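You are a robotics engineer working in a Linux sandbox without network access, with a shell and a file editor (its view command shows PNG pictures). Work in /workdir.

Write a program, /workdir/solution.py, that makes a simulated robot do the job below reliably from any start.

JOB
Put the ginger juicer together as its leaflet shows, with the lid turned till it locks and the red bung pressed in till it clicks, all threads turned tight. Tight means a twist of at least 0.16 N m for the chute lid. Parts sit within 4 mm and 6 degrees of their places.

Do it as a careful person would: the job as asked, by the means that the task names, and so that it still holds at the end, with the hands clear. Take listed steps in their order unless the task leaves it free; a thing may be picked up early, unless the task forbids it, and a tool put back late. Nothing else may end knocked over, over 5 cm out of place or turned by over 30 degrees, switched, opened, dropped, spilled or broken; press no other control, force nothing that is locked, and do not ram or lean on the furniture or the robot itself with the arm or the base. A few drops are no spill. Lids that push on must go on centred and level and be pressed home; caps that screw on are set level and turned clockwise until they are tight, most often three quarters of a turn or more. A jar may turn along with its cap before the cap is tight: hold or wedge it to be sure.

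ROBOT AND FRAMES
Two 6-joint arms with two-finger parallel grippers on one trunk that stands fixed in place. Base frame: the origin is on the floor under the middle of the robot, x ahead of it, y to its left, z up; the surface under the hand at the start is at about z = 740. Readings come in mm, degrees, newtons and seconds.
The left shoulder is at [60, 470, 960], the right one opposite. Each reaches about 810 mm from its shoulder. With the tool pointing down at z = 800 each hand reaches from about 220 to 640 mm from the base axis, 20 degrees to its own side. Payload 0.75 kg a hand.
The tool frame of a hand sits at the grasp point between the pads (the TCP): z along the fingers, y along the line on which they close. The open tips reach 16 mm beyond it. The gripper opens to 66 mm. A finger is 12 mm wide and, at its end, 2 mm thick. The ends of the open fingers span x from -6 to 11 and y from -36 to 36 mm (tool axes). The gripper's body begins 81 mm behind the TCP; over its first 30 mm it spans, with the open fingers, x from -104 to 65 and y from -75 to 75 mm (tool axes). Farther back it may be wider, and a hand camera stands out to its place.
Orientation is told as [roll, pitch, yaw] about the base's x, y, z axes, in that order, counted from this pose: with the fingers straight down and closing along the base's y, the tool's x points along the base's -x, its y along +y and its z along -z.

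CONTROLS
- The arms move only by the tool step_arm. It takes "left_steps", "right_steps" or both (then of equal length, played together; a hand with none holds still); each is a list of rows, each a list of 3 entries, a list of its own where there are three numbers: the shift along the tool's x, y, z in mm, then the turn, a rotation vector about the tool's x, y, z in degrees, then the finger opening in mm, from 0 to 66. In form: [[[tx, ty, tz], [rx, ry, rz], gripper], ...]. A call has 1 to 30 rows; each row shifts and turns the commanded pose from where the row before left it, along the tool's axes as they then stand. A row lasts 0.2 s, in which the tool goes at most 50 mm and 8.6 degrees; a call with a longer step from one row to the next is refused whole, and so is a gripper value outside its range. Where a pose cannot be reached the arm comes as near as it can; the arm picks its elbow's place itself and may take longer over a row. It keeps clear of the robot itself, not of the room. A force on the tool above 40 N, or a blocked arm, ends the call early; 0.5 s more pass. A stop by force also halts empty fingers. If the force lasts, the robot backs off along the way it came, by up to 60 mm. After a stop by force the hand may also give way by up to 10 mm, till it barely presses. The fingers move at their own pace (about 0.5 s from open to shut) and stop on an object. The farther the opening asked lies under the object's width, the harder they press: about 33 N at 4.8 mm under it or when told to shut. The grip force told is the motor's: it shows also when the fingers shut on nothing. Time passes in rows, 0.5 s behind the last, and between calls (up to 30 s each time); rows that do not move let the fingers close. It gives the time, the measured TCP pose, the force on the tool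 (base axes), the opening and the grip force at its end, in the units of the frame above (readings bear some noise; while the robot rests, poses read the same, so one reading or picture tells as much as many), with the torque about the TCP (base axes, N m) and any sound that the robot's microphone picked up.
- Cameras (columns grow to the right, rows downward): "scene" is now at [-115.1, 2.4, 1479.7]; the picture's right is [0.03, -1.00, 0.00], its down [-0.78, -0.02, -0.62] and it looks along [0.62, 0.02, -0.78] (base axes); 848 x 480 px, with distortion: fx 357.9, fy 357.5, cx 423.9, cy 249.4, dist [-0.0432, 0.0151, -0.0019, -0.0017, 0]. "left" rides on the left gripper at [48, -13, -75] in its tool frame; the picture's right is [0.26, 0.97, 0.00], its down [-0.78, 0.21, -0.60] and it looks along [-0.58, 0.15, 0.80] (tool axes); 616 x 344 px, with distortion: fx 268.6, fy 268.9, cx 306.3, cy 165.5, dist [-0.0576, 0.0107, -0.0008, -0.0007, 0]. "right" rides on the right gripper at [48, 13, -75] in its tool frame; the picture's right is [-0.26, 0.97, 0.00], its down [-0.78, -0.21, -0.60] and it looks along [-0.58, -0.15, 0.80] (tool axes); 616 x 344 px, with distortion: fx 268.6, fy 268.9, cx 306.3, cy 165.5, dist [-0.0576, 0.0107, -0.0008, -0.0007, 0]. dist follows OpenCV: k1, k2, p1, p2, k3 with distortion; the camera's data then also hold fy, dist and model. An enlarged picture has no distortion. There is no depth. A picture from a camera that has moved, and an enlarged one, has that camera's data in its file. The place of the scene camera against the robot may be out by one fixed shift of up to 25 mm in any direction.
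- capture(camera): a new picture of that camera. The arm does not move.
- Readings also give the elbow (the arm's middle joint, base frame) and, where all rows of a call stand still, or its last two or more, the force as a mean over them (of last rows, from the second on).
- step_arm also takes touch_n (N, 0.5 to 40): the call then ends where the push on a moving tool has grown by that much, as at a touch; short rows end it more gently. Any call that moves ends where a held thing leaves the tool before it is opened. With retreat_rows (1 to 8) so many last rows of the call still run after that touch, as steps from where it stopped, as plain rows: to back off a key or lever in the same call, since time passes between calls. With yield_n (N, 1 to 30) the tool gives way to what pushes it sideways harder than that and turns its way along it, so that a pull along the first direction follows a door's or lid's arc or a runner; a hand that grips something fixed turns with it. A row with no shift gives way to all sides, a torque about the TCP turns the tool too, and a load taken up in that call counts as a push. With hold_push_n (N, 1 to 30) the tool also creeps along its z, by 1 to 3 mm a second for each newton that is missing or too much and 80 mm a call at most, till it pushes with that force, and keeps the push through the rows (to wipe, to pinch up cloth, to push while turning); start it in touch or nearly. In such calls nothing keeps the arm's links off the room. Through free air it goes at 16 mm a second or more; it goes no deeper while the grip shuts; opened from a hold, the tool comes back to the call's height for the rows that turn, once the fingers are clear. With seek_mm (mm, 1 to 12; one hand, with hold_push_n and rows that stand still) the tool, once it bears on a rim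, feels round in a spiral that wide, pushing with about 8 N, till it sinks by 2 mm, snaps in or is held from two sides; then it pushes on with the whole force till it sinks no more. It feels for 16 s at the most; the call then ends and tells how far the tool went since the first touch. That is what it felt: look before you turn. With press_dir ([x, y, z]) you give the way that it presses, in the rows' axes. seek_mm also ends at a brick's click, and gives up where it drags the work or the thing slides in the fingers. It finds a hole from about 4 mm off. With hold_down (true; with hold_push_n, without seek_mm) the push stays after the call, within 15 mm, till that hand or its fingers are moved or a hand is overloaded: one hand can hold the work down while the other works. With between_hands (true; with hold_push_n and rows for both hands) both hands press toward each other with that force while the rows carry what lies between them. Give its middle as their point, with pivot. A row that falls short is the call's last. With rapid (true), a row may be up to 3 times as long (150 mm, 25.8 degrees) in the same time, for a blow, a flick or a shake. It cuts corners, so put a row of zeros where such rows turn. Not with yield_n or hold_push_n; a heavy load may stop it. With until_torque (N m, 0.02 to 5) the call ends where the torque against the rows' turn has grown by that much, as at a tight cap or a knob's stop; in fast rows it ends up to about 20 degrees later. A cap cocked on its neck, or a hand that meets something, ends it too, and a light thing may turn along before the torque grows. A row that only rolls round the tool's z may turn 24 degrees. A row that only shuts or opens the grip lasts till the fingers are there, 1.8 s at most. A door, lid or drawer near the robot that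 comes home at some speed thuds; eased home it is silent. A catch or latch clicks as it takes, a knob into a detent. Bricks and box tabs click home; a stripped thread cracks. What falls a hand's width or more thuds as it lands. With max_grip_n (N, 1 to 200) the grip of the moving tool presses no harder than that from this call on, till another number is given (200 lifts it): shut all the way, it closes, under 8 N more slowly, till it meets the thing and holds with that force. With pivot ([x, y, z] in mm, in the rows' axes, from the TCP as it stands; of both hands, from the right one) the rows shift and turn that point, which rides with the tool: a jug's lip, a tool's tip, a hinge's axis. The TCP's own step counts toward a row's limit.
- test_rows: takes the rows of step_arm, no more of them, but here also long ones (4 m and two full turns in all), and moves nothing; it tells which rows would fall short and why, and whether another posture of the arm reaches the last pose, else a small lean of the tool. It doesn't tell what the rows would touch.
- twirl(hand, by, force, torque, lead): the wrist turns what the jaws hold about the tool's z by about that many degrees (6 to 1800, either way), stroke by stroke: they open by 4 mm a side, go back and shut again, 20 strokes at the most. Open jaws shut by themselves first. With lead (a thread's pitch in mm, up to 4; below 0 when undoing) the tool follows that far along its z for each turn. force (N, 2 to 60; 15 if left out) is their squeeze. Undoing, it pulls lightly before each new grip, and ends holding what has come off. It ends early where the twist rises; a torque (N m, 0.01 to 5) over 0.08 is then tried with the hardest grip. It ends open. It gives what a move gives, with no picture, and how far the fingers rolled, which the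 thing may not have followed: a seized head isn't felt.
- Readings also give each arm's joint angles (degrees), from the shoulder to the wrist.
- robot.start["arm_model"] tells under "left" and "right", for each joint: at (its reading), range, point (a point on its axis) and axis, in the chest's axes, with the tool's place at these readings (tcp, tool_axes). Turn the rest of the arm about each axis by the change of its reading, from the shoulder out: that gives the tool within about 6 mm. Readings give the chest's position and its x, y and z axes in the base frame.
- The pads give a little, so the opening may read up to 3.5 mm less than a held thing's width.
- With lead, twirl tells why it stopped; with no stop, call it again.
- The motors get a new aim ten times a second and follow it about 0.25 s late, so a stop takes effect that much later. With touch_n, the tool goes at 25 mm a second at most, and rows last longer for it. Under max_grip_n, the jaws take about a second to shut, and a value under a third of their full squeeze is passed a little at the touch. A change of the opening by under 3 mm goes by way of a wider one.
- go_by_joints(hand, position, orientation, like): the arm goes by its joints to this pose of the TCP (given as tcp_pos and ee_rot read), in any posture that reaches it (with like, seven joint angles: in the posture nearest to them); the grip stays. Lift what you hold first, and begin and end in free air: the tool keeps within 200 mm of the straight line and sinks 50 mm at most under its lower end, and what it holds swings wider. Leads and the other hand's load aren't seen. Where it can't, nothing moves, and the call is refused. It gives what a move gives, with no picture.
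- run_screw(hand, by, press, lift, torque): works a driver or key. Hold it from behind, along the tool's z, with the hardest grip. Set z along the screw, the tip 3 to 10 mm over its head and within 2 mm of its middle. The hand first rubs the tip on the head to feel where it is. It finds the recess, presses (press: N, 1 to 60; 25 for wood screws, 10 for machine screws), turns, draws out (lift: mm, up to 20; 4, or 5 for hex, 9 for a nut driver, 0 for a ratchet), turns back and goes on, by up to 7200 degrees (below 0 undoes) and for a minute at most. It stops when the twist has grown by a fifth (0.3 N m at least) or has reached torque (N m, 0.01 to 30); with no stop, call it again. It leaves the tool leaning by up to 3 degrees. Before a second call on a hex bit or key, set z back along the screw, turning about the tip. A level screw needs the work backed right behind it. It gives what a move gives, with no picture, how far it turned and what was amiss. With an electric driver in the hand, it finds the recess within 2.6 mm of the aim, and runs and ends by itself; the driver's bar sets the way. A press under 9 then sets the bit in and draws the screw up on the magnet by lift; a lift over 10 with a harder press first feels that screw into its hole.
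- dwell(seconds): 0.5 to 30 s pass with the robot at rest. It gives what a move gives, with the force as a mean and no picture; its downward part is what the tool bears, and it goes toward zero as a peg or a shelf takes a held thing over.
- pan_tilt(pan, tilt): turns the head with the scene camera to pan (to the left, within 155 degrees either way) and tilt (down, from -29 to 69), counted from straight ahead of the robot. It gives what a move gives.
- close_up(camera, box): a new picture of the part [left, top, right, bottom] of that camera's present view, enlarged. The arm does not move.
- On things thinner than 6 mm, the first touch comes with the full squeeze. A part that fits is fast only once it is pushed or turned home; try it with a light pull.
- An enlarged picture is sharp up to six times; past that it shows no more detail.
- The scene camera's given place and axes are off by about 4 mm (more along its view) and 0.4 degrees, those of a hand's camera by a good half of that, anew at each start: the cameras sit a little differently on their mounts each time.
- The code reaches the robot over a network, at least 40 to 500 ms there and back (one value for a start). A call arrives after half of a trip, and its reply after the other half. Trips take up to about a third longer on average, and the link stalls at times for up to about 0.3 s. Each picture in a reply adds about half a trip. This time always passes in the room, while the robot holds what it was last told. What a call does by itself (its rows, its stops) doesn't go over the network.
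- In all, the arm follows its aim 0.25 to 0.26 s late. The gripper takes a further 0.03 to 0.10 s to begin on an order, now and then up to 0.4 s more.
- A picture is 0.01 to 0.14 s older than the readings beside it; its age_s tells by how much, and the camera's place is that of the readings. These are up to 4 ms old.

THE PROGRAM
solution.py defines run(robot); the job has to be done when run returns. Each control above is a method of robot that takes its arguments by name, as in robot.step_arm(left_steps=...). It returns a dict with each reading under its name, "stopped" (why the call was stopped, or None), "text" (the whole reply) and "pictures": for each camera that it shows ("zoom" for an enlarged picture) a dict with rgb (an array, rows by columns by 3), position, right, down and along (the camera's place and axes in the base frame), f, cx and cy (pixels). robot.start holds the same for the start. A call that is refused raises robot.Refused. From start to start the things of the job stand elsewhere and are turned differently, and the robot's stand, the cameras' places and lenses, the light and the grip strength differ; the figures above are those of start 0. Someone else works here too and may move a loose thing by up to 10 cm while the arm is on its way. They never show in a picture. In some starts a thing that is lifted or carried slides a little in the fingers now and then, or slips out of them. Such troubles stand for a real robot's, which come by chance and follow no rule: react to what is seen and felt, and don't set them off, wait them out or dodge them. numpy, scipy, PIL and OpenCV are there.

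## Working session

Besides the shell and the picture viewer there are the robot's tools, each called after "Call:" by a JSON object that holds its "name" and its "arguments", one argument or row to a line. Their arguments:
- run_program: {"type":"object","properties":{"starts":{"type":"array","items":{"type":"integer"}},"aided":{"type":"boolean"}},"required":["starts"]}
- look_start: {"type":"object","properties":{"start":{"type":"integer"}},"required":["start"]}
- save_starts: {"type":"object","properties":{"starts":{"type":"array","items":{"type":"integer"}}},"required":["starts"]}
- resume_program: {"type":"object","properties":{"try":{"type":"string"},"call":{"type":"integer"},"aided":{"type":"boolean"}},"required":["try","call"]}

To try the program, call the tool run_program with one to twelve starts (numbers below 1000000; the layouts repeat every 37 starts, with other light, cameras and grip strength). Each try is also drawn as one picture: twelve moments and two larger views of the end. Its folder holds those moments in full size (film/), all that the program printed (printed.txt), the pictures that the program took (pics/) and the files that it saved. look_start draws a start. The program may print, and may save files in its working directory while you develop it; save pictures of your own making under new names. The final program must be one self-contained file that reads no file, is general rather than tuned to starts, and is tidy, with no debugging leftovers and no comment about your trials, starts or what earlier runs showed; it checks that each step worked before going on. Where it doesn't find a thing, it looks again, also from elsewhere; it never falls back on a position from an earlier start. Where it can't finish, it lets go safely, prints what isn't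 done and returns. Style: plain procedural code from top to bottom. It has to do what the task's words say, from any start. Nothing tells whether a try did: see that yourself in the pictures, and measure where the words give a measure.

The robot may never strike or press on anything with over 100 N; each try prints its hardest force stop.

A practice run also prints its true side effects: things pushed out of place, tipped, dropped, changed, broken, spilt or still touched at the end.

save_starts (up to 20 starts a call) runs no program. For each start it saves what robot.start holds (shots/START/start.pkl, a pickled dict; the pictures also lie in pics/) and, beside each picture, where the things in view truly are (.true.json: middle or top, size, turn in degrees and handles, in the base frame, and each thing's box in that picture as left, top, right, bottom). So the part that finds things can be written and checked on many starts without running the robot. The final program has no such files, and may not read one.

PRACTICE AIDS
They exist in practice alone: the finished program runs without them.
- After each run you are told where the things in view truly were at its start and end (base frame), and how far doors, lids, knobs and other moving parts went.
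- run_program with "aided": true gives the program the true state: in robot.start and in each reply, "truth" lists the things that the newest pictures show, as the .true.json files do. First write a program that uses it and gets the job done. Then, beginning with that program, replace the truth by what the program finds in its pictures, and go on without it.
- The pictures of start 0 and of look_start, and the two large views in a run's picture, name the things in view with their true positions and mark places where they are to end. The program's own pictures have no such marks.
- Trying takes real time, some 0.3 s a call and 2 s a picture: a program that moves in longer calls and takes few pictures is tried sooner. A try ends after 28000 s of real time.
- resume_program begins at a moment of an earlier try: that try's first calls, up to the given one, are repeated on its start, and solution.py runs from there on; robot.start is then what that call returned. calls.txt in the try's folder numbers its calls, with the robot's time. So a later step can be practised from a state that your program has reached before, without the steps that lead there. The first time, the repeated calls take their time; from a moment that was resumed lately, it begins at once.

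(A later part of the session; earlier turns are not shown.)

View /tmp/m.png

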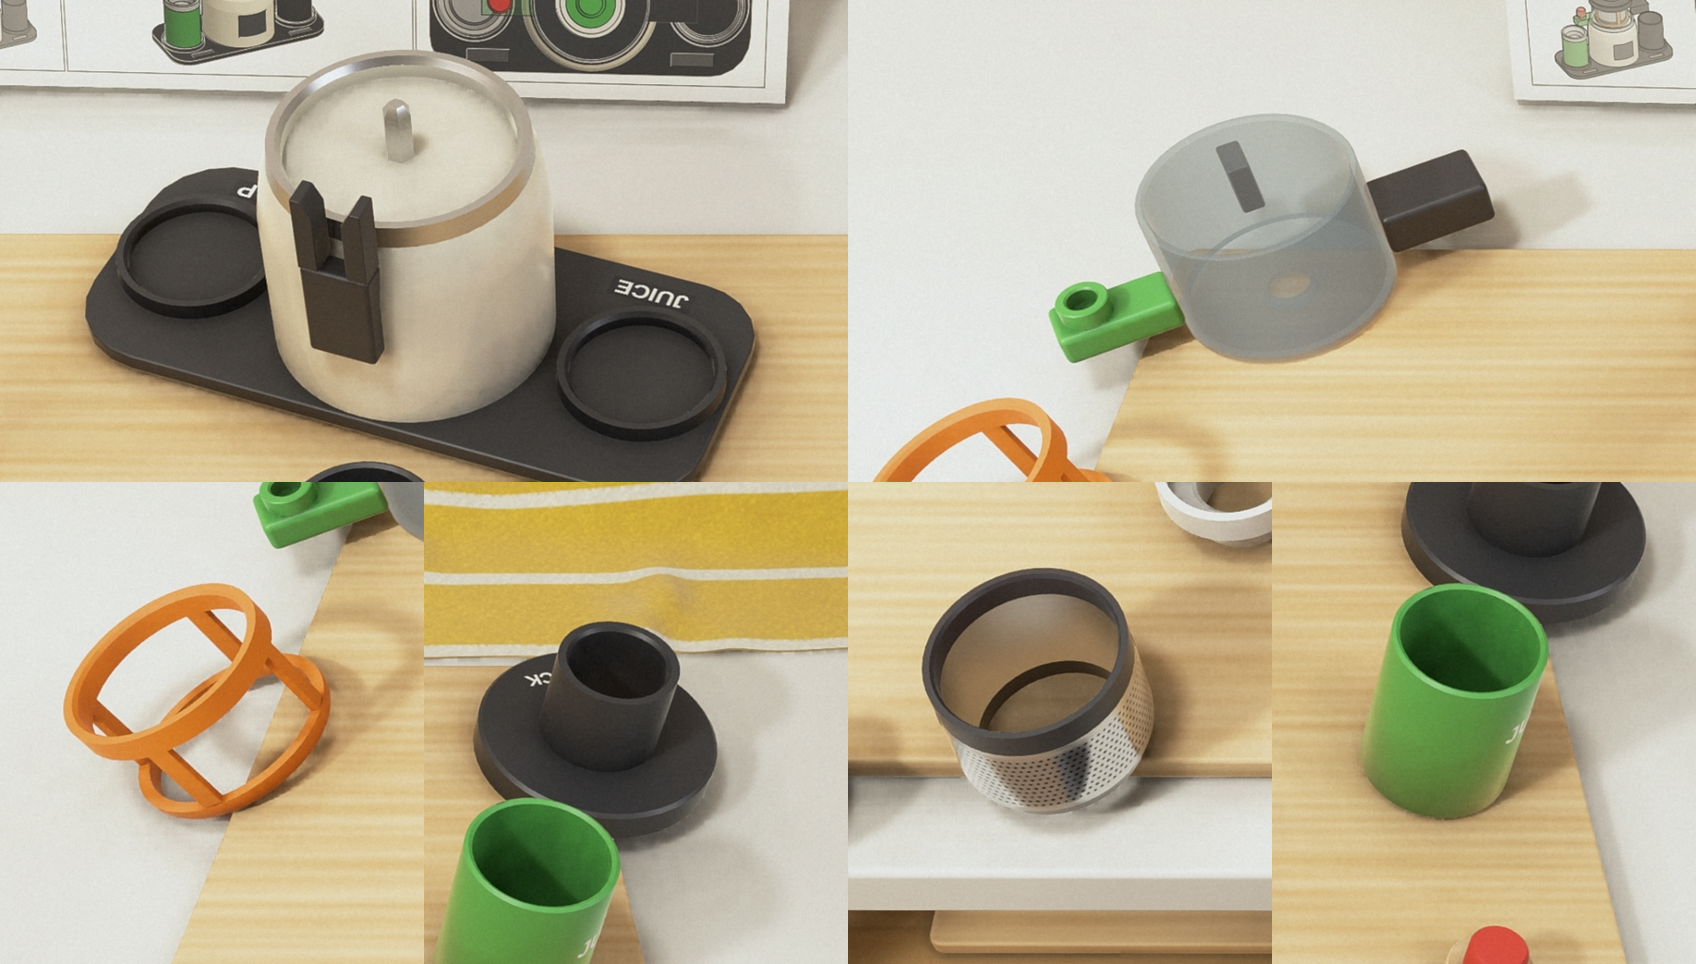

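View /tmp/m2.png

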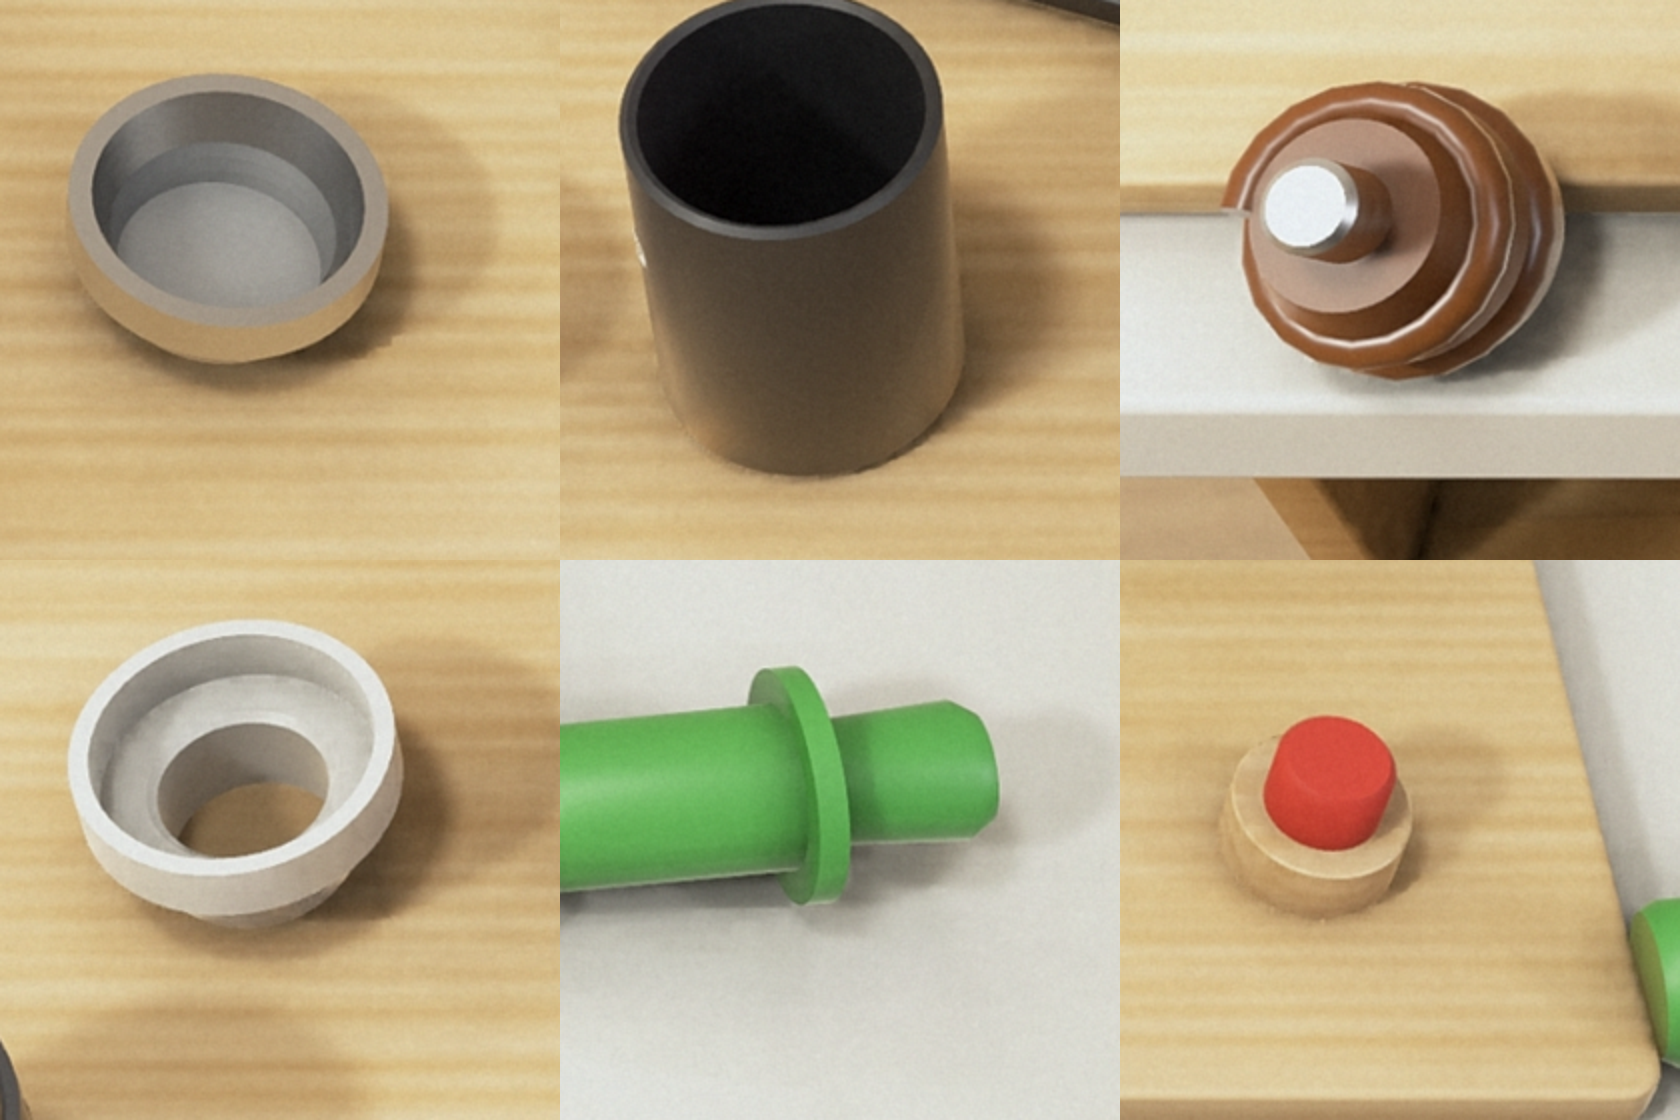

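```bash
mkdir -p /workdir/dev; cd /workdir
cat > dev/devlib.py <<'E'
import numpy as np, pickle, time
from scipy.spatial.transform import Rotation as Rot
R0=np.diag([-1.,1,-1])
def read_pose(r,h):
    T=np.eye(4); T[:3,:3]=Rot.from_euler('xyz',r[h+'_ee_rot'],degrees=True).as_matrix()@R0; T[:3,3]=r[h+'_tcp_pos']; return T
def rpy(R): return Rot.from_matrix(R@R0.T).as_euler('xyz',degrees=True)
def pose(p,yaw=0,tilt=0,roll=0):
    T=np.eye(4); T[:3,:3]=Rot.from_euler('ZY',[yaw,-tilt],degrees=True).as_matrix()@R0@Rot.from_euler('z',roll,degrees=True).as_matrix(); T[:3,3]=p; return T
def rows(A,B,w,mm=40,deg=7):
    rv=Rot.from_matrix(A[:3,:3].T@B[:3,:3]).as_rotvec()
    n=int(max(1,np.ceil(np.linalg.norm(B[:3,3]-A[:3,3])/mm),np.ceil(np.degrees(np.linalg.norm(rv))/deg)))
    out=[]
    for i in range(n):
        R=A[:3,:3]@Rot.from_rotvec(rv*i/n).as_matrix()
        out.append([(R.T@(B[:3,3]-A[:3,3])/n).tolist(),np.degrees(rv/n).tolist(),w])
    return out
class Log:
    def __init__(s,robot): s.r=robot; s.log=[('start',{},s.strip(robot.start))]; s.start=robot.start; s.Refused=robot.Refused
    def strip(s,r): return {k:({c:{a:b for a,b in p.items() if a!='rgb'} for c,p in v.items()} if k=='pictures' else v) for k,v in r.items() if k not in('scene','left','right','zoom')}
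    def __getattr__(s,n):
        def f(**k):
            t=time.time(); r=getattr(s.r,n)(**k); d=s.strip(r); d['wall']=time.time()-t; s.log.append((n,k,d)); return r
        return f
    def save(s): pickle.dump(s.log,open('log.pkl','wb'))
E
cat > solution.py <<'E'
import sys; sys.path.insert(0,'/workdir/dev')
from devlib import *
np.set_printoptions(precision=1,suppress=True,linewidth=200)
def run(robot):
    robot=Log(robot)
    r=robot.start
    h='left'
    C=read_pose(r,h)
    def show(tag,r):
        T=read_pose(r,h)
        print(tag,'err',T[:3,3]-C[:3,3],np.degrees(Rot.from_matrix(T[:3,:3]@C[:3,:3].T).as_rotvec()),'F',r[h+'_ft_force'],r[h+'_ft_torque'],r['stopped'],r['time'])
    def go(B,w=66,**k):
        nonlocal C
        R=rows(C,B,w,**k); C=B.copy()
        while R:
            r=robot.step_arm(**{h+'_steps':R[:30]}); R=R[30:]
        show('go',r); return r
    robot.step_arm(right_steps=[[[15,-40,-10],[0,0,0],66]]*8)
    for i in range(2): go(C)
    robot.pan_tilt(pan=15,tilt=50)
    def zoom(c,hh):
        p=robot.capture(camera='scene')['pictures']['scene']
        d=np.array(c)-p['position']; u,v=p['cx']+p['f']*d@p['right']/(d@p['along']),p['cy']+p['f']*d@p['down']/(d@p['along'])
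        robot.close_up(camera='scene',box=[u-hh*848/480,v-hh,u+hh*848/480,v+hh])
    for roll,w in ((0,66),(90,66),(-90,20)):
        go(pose([400,120,1000],0,40,roll),w); go(C,w)
        zoom(C[:3,3]-90*C[:3,2],95); robot.capture(camera=h)
    go(pose([550,100,1000],-35,40,0),0)
    robot.capture(camera=h)
    for i in range(3): go(C,0)
    r=robot.dwell(seconds=3); show('dwell',r)
    for ax in range(3):
        for d in (1,1,1,1,-1,-1,-1,-1,-1,-1,3,3,-4):
            B=C.copy(); B[ax,3]+=d; print(ax,d,end=' '); go(B,0)
    print(r['text'])
    robot.save()
    print([(n,round(d.get('wall',0),2)) for n,k,d in robot.log][:30])
E
```

```text
(no output)
```

Call:
{"name": "run_program", "arguments": {
  "starts": [1],
  "aided": true
}}

```text
start 1: the program ran to its end; ended at 58 s after 64 calls; force stops 0; side effects: none; picture: runs/007_start1/film.png
truly, at the start (base frame, mm): juicer base middle [543.0, -70.0, 816.0], turned -90.0 degrees; juice cup middle [507.0, -495.0, 776.0], turned -22.0 degrees; froth sieve middle [329.0, -67.0, 764.0], turned 126.0 degrees; pulp cup middle [397.0, -221.0, 788.0], turned -98.0 degrees; juicing bowl middle [597.0, 254.0, 783.0], turned 82.0 degrees; wiper cage middle [404.0, 330.0, 773.0], turned 69.0 degrees; strainer screen middle [365.0, 52.0, 779.0], turned 146.0 degrees; juicer auger middle [417.0, -59.0, 780.0], turned -70.0 degrees; feed hopper middle [341.0, -311.0, 768.0], turned 130.0 degrees; ginger pusher middle [631.0, -261.0, 791.0], turned 123.0 degrees; spout bung middle [365.0, -395.0, 769.0], turned -90.0 degrees; chute lid middle [580.0, -385.0, 778.0], turned -90.0 degrees; juicer prep board middle [480.0, -70.0, 746.0], turned -90.0 degrees; bung holder middle [365.0, -395.0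, 759.0], turned -90.0 degrees
truly, at the end (base frame, mm): juicer base middle [543.0, -70.0, 816.0], turned -90.0 degrees; juice cup middle [507.0, -495.0, 776.0], turned -22.0 degrees; froth sieve middle [329.0, -67.0, 764.0], turned 126.0 degrees; pulp cup middle [397.0, -221.0, 788.0], turned -98.0 degrees; juicing bowl middle [597.0, 254.0, 783.0], turned 82.0 degrees; wiper cage middle [404.0, 330.0, 773.0], turned 69.0 degrees; strainer screen middle [365.0, 52.0, 779.0], turned 146.0 degrees; juicer auger middle [417.0, -59.0, 780.0], turned -70.0 degrees; feed hopper middle [341.0, -311.0, 768.0], turned 130.0 degrees; ginger pusher middle [631.0, -261.0, 791.0], turned 123.0 degrees; spout bung middle [365.0, -395.0, 769.0], turned -90.0 degrees; chute lid middle [580.0, -385.0, 778.0], turned -90.0 degrees; juicer prep board middle [480.0, -70.0, 746.0], turned -90.0 degrees; juicer leaflet middle [817.0, 69.0, 873.0], turned -89.0 degrees; bung holder middle [365.0, -395.0, 759.0], turned -90.0 degrees
 0.03] None 48.7
2 1 go err [-0.6  2.2 -4.8] [-0.   0.6  0.2] F [-7.3, 5.6, -4.6] [-0.21, -0.09, -0.03] None 49.5
2 1 go err [-0.9  2.4 -6. ] [0.  0.7 0.2] F [-5.1, 3.8, -4.1] [-0.22, -0.16, -0.02] None 50.2
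2 1 go err [-0.4  2.4 -6.4] [0.  0.7 0.2] F [-6.9, 4.7, -4.4] [-0.14, -0.16, 0.0] None 51.0
2 -1 go err [-0.3  2.3 -5.1] [0.  0.7 0.2] F [-4.0, 3.7, -2.7] [0.08, 0.04, 0.01] None 51.8
2 -1 go err [-0.4  2.1 -3.7] [-0.   0.6  0.2] F [1.0, -0.4, -0.9] [0.09, 0.22, 0.01] None 52.5
2 -1 go err [-0.3  1.9 -2.5] [-0.1  0.5  0.2] F [1.0, 0.1, 0.1] [0.09, 0.21, 0.0] None 53.2
2 -1 go err [ 0.5  1.3 -1.1] [-0.3  0.2  0.2] F [7.8, -5.3, 2.8] [0.11, 0.22, 0.03] None 54.0
2 -1 go err [ 0.3  1.5 -1.2] [-0.3  0.3  0.2] F [8.1, -6.0, 3.8] [0.06, 0.21, 0.04] None 54.8
2 -1 go err [ 0.2  1.5 -0.4] [-0.3  0.3  0.2] F [1.1, -0.2, 1.1] [0.05, 0.12, 0.02] None 55.5
2 3 go err [-0.2  1.8 -3.7] [-0.1  0.5  0.2] F [-4.5, 3.4, -3.0] [-0.16, -0.17, 0.03] None 56.2
2 3 go err [-0.3  1.9 -4.9] [-0.   0.6  0.2] F [-7.7, 5.8, -4.8] [-0.12, -0.18, 0.02] None 57.0
2 -4 go err [ 0.1  1.1 -0.1] [-0.3  0.3  0.2] F [-0.5, 1.2, 1.2] [0.11, 0.2, 0.01] None 57.8
time: 28.4
left_tcp_pos: [549.0, 100.3, 1001.8]
left_ee_rot: [-0.7, -40.1, -34.3]
left_ft_force: [-7.2, 5.2, -1.2]
left_mean force: [-6.35, 4.95, -0.51]
left_ft_torque: [-0.05, 0.02, 0.01]
left_width: 0.0
left_finger_force: 22.1
left_joint angles: [37.5, 26.7, 0.0, 72.2, -2.0, 41.0, 3.9]
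left_elbow: [209.1, 355.0, 1201.1]
right_tcp_pos: [273.1, -563.7, 1110.8]
right_ee_rot: [0.5, 0.6, 0.1]
right_ft_force: [2.3, -0.2, -0.8]
right_mean force: [1.97, -0.29, -0.43]
right_ft_torque: [0.01, -0.05, -0.01]
right_width: 66.0
right_finger_force: 0.1
right_joint angles: [-23.9, -22.6, 0.0, 102.8, 0.2, 100.5, -24.0]
right_elbow: [5.0, -445.9, 1259.8]
chest position: [0.1, -0.1, 959.9]
chest axes: [[1.0, 0.0, 0.0], [0.0, 1.0, 0.0], [0.0, 0.0, 1.0]]
head pan, tilt: [15.1, 50.0]
[('start', 0), ('step_arm', 1.0), ('step_arm', 0.36), ('step_arm', 0.38), ('pan_tilt', 0.54), ('step_arm', 0.87), ('step_arm', 1.16), ('capture', 0.9), ('close_up', 0.87), ('capture', 0.6), ('step_arm', 1.49), ('step_arm', 0.41), ('capture', 1.11), ('close_up', 0.81), ('capture', 0.8), ('step_arm', 2.71), ('step_arm', 1.04), ('capture', 0.87), ('close_up', 0.8), ('capture', 0.47), ('step_arm', 2.04), ('capture', 0.82), ('step_arm', 0.4), ('step_arm', 0.39), ('step_arm', 0.96), ('dwell', 1.78), ('step_arm', 0.45), ('step_arm', 1.15), ('step_arm', 0.51), ('step_arm', 0.51)]
```

```bash
cd /workdir; head -42 runs/007_start1/printed.txt | cut -c1-130; ls runs/007_start1/pics | tr '\n' ' '; python3 -c "
from PIL import Image
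import glob
fs=sorted(glob.glob('runs/007_start1/pics/*zoom.png'))
M=Image.new('RGB',(616*3,482+344))
for k,f in enumerate(fs):
    M.paste(Image.open(f).crop((116,0,732,482)),(k*616,0))
fs=sorted(glob.glob('runs/007_start1/pics/*left.png'))
for k,f in enumerate([fs[1],fs[3],fs[4]]):
    M.paste(Image.open(f),(k*616,482))
M.save('/tmp/m.png')
"
```

```text
go err [-0.4  0.5  0.8] [ 0.2  0.1 -0. ] F [-8.9, 12.4, -4.9] [-0.14, -0.08, 0.02] None 2.9
go err [-0.4  0.4  0.8] [ 0.1  0.1 -0. ] F [-9.0, 12.0, -4.9] [-0.09, -0.09, -0.01] None 3.7
go err [ 1.1 -0.6 -6.1] [0.1 0.6 0.4] F [7.2, -11.9, 0.7] [0.04, 0.1, 0.07] None 6.5
go err [ 1.3 -0.2 -6. ] [0.2 0.3 0.2] F [7.4, -11.8, -1.3] [0.12, 0.13, 0.17] None 7.3
go err [ 0.4  0.6 -5.8] [0.2 0.5 0.4] F [5.4, -8.3, -1.1] [0.21, -0.06, 0.12] None 10.7
go err [ 0.3  0.6 -5.7] [0.3 0.5 0.3] F [5.7, -9.9, -1.2] [0.11, -0.04, 0.08] None 11.5
go err [-0.1  0.6 -4.7] [0.3 0.3 0.2] F [6.3, -12.1, 0.2] [0.1, 0.14, 0.17] None 17.5
go err [-0.2  0.6 -4.6] [0.2 0.3 0.3] F [7.0, -10.8, -0.3] [0.11, 0.12, 0.18] None 18.3
go err [-1.5  0.8  1.1] [-0.5  0.3  0.2] F [-11.9, 8.2, -2.9] [-0.05, -0.16, -0.03] None 22.5
go err [-1.2  0.6  1.5] [-0.6  0.3  0.2] F [-11.6, 9.1, -3.5] [-0.2, -0.08, 0.03] None 23.3
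go err [-1.1  0.5  1.6] [-0.6  0.3  0.2] F [-11.0, 8.8, -2.6] [-0.19, -0.12, 0.02] None 24.1
go err [-1.2  0.5  1.8] [-0.6  0.3  0.2] F [-10.8, 7.1, -2.4] [-0.17, -0.1, 0.04] None 24.8
dwell err [-1.   0.3  1.8] [-0.5  0.2  0.2] F [-7.2, 5.2, -1.2] [-0.05, 0.02, 0.01] None 28.4
0 1 go err [-1.9  0.3  1.8] [-0.5  0.2  0.1] F [-6.7, 6.2, -0.4] [-0.05, -0.02, 0.05] None 29.1
0 1 go err [-2.8  0.3  1.5] [-0.4  0.2  0. ] F [-11.4, 8.8, -1.9] [-0.09, -0.15, 0.0] None 29.9
0 1 go err [-3.2  0.   1.4] [-0.4  0.1 -0. ] F [-12.1, 9.0, -3.5] [-0.14, -0.25, 0.0] None 30.6
0 1 go err [-3.5 -0.4  2.1] [-0.4  0.1 -0. ] F [-12.4, 9.8, -3.8] [-0.05, -0.2, -0.03] None 31.4
0 -1 go err [-2.4 -0.4  2.2] [-0.4  0.1 -0. ] F [-5.5, 4.2, 0.6] [0.1, 0.05, -0.01] None 32.2
0 -1 go err [-1.3 -0.4  2.2] [-0.4  0.1 -0. ] F [-1.9, 1.3, 1.6] [0.11, 0.13, -0.02] None 33.0
0 -1 go err [-0.3 -0.4  1.8] [-0.4  0.1 -0. ] F [6.8, -4.8, 3.8] [0.13, 0.23, -0.01] None 33.7
0 -1 go err [ 0.3 -0.1  0.9] [-0.3  0.2 -0. ] F [7.0, -6.0, 2.2] [0.04, 0.16, 0.03] None 34.5
0 -1 go err [ 1.   0.8 -1.4] [-0.3  0.3  0.1] F [8.0, -5.2, 2.7] [0.07, 0.21, 0.0] None 35.2
0 -1 go err [ 1.4  1.1 -3.1] [-0.1  0.5  0.3] F [9.6, -6.3, 3.2] [0.06, 0.2, 0.02] None 36.0
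0 3 go err [-1.7  1.  -3.2] [-0.1  0.5  0.2] F [-5.0, 4.3, -3.2] [-0.04, -0.18, 0.0] None 36.7
0 3 go err [-4.   0.7 -0.9] [-0.3  0.3 -0. ] F [-10.4, 7.8, -3.0] [-0.06, -0.22, -0.04] None 37.5
0 -4 go err [ 0.1  0.7 -0.6] [-0.3  0.3  0.1] F [6.6, -4.0, 2.4] [0.08, 0.24, -0.04] None 38.2
1 1 go err [ 0.  -0.1 -1.6] [-0.2  0.4  0.1] F [8.6, -6.9, 2.7] [0.11, 0.17, 0.05] None 39.0
1 1 go err [-0.5 -0.8 -2.9] [-0.1  0.5 -0. ] F [9.2, -8.2, 3.1] [0.22, 0.16, 0.0] None 39.7
1 1 go err [-0.3 -1.2 -3.9] [-0.1  0.5 -0. ] F [8.5, -8.2, 2.6] [0.18, 0.18, 0.0] None 40.5
1 1 go err [ 0.1 -0.8 -5.5] [-0.1  0.5 -0. ] F [9.5, -8.5, 2.9] [0.17, 0.15, -0.04] None 41.2
1 -1 go err [ 0.   0.2 -5.5] [-0.1  0.5 -0. ] F [0.8, -0.6, -1.9] [-0.07, -0.08, -0.01] None 42.0
1 -1 go err [ 0.1  1.4 -5.3] [-0.1  0.5  0.2] F [1.5, 0.6, -2.7] [-0.22, -0.13, -0.02] None 42.7
1 -1 go err [ 0.   2.6 -5.4] [-0.   0.6  0.2] F [-5.2, 5.0, -4.5] [-0.19, -0.18, 0.05] None 43.5
1 -1 go err [-0.3  3.3 -5.1] [-0.   0.6  0.2] F [-7.1, 6.6, -4.6] [-0.22, -0.11, 0.0] None 44.2
1 -1 go err [-0.7  2.8 -3.5] [-0.1  0.5  0.2] F [-7.9, 7.3, -3.0] [-0.12, -0.05, 0.0] None 45.0
1 -1 go err [-0.6  3.7 -3.3] [-0.1  0.5  0.2] F [-7.9, 5.5, -3.3] [-0.1, -0.02, 0.0] None 45.7
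1 3 go err [-0.5  0.6 -3.2] [-0.1  0.5  0.2] F [0.4, -0.4, -0.4] [0.17, 0.15, 0.0] None 46.5
1 3 go err [ 0.1 -2.2 -2.9] [-0.2  0.4 -0. ] F [6.8, -7.0, 2.9] [0.14, -0.01, -0.01] None 47.2
1 -4 go err [ 0.3  2.1 -2.9] [-0.2  0.4  0.2] F [-1.4, 1.4, -1.6] [-0.2, -0.12, 0.01] None 48.0
2 1 go err [-0.3  2.5 -4.5] [-0.   0.6  0.2] F [-7.1, 7.1, -4.2] [-0.22, -0.13, 0.03] None 48.7
2 1 go err [-0.6  2.2 -4.8] [-0.   0.6  0.2] F [-7.3, 5.6, -4.6] [-0.21, -0.09, -0.03] None 49.5
2 1 go err [-0.9  2.4 -6. ] [0.  0.7 0.2] F [-5.1, 3.8, -4.1] [-0.22, -0.16, -0.02] None 50.2
000_left.json 000_left.png 000_right.json 000_right.png 000_scene.json 000_scene.png 008_scene.json 008_scene.png 009_zoom.json 009_zoom.png 010_left.json 010_left.png 013_scene.json 013_scene.png 014_zoom.json 014_zoom.png 015_left.json 015_left.png 019_scene.json 019_scene.png 020_zoom.json 020_zoom.png 021_left.json 021_left.png 023_left.json 023_left.png 
```

View /tmp/m.png

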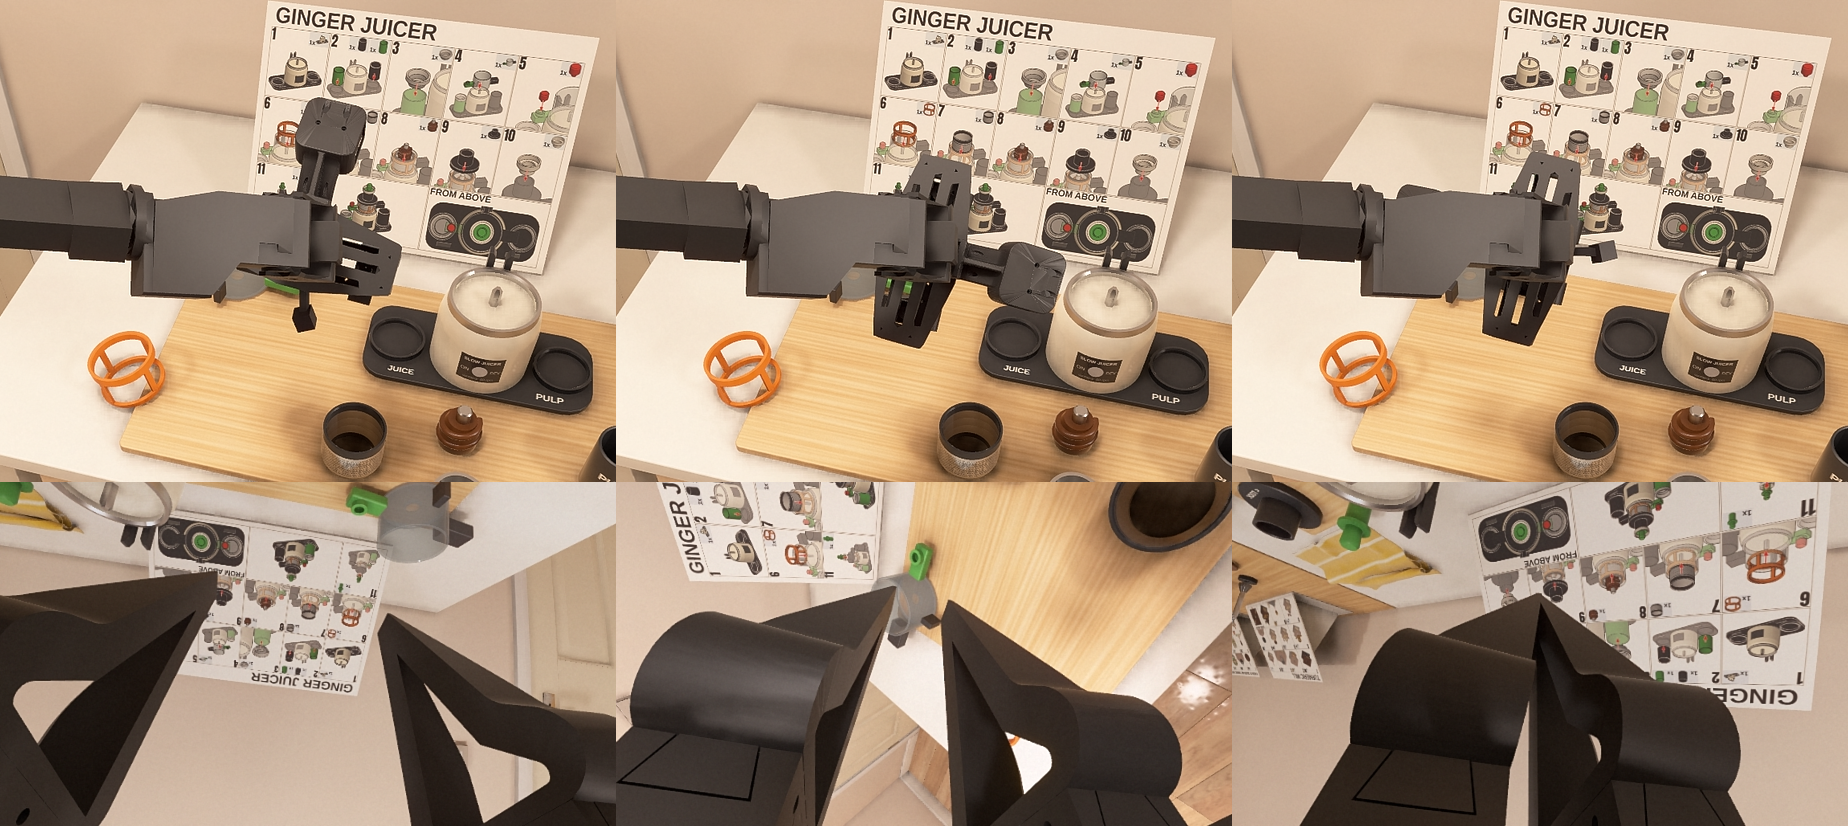

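```bash
cd /workdir; cat > solution.py <<'E'
import sys; sys.path.insert(0,'/workdir/dev')
from devlib import *
np.set_printoptions(precision=1,suppress=True,linewidth=200)
def run(robot):
    robot=Log(robot)
    r=robot.start
    h='left'
    C=read_pose(r,h)
    def go(B,w=66,**k):
        nonlocal C
        R=rows(C,B,w,**k); C=B.copy()
        while R:
            r=robot.step_arm(**{h+'_steps':R[:30]}); R=R[30:]
        return r
    robot.step_arm(right_steps=[[[15,-40,-10],[0,0,0],66]]*8)
    robot.pan_tilt(pan=0,tilt=25)
    p=robot.capture(camera='scene')['pictures']['scene']
    def zoom(c,hh):
        d=np.array(c)-p['position']; u,v=p['cx']+p['f']*d@p['right']/(d@p['along']),p['cy']+p['f']*d@p['down']/(d@p['along'])
        robot.close_up(camera='scene',box=[u-hh*848/480,v-hh,u+hh*848/480,v+hh])
    go(pose([300,0,1150],-90,45,0))
    for roll,w in ((-23,66),(67,66),(67,0),(112,66),(157,66)):
        r=go(pose([330,-30,1320],-90,90,roll),w); r=go(C,w)
        print(r['left_tcp_pos'],r['left_ee_rot'],r['left_joint angles'])
        zoom(C[:3,3]-90*C[:3,2],95); zoom(C[:3,3]-30*C[:3,2],42)
    robot.save()
E
```

```text
(no output)
```

Call:
{"name": "run_program", "arguments": {
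  "starts": [3]
}}

```text
start 3: the program ran to its end; ended at 22 s after 24 calls; force stops 0; side effects: none; picture: runs/008_start3/film.png
truly, at the start (base frame, mm): juicer base middle [584.0, 78.0, 816.0], turned 70.0 degrees; juice cup middle [471.0, -243.0, 788.0], turned -24.0 degrees; froth sieve middle [419.0, -112.0, 764.0], turned 70.0 degrees; pulp cup middle [425.0, 83.0, 788.0], turned 175.0 degrees; juicing bowl middle [628.0, 411.0, 783.0], turned -60.0 degrees; wiper cage middle [474.0, 475.0, 774.0], turned 100.0 degrees; strainer screen middle [322.0, 228.0, 779.0], turned 12.0 degrees; juicer auger middle [292.0, 327.0, 773.0], turned 88.0 degrees; feed hopper middle [422.0, 176.0, 768.0], turned -18.0 degrees; ginger pusher middle [335.0, -339.0, 760.0], turned -4.0 degrees; spout bung middle [365.0, -245.0, 769.0], turned -90.0 degrees; chute lid middle [594.0, -299.0, 778.0], turned 104.0 degrees; bung holder middle [365.0, -245.0, 759.0], turned -90.0 degrees; juicer prep board middle [480.0, 80.0, 746.0], turned -90.0 degrees
truly, at the end (base frame, mm): juicer base middle [584.0, 78.0, 816.0], turned 70.0 degrees; juice cup middle [471.0, -243.0, 788.0], turned -24.0 degrees; froth sieve middle [419.0, -112.0, 764.0], turned 70.0 degrees; pulp cup middle [425.0, 83.0, 788.0], turned 175.0 degrees; juicing bowl middle [628.0, 411.0, 783.0], turned -60.0 degrees; wiper cage middle [474.0, 475.0, 774.0], turned 100.0 degrees; strainer screen middle [322.0, 228.0, 779.0], turned 12.0 degrees; juicer auger middle [292.0, 327.0, 773.0], turned 88.0 degrees; feed hopper middle [422.0, 176.0, 768.0], turned -18.0 degrees; ginger pusher middle [335.0, -339.0, 760.0], turned -4.0 degrees; spout bung middle [365.0, -245.0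, 769.0], turned -90.0 degrees; chute lid middle [594.0, -299.0, 778.0], turned 104.0 degrees; bung holder middle [365.0, -245.0, 759.0], turned -90.0 degrees
[328.3, -30.3, 1319.1] [-88.5, -67.1, -1.3] [48.2, 10.5, 0.0, 64.7, 73.1, 44.1, -44.8]
[328.4, -30.2, 1320.6] [89.9, -22.7, 179.9] [48.2, 10.5, 0.0, 64.6, 73.8, 44.1, -135.5]
[328.5, -30.3, 1320.5] [89.9, -22.4, 179.8] [48.2, 10.5, 0.0, 64.6, 73.9, 44.1, -135.9]
[329.1, -30.4, 1320.9] [89.2, 18.8, 180.0] [48.3, 10.6, 0.0, 64.0, 72.2, 44.1, -175.5]
[330.1, -30.4, 1322.7] [88.7, 19.9, -179.9] [48.3, 10.8, 0.0, 63.0, 70.8, 44.2, -175.1]
```

```bash
cd /workdir; python3 -c "
from PIL import Image
import glob, numpy as np
fs=sorted(glob.glob('runs/008_start3/pics/*zoom.png'))
M=Image.new('RGB',(848*2,482*3))
for k,f in enumerate(fs[:6]):
    a=np.array(Image.open(f)).astype(float)/255
    M.paste(Image.fromarray((a**0.6*255).astype('uint8')),(k%2*848,k//2*482))
M.save('/tmp/m.png')
"
```

```text
(no output)
```

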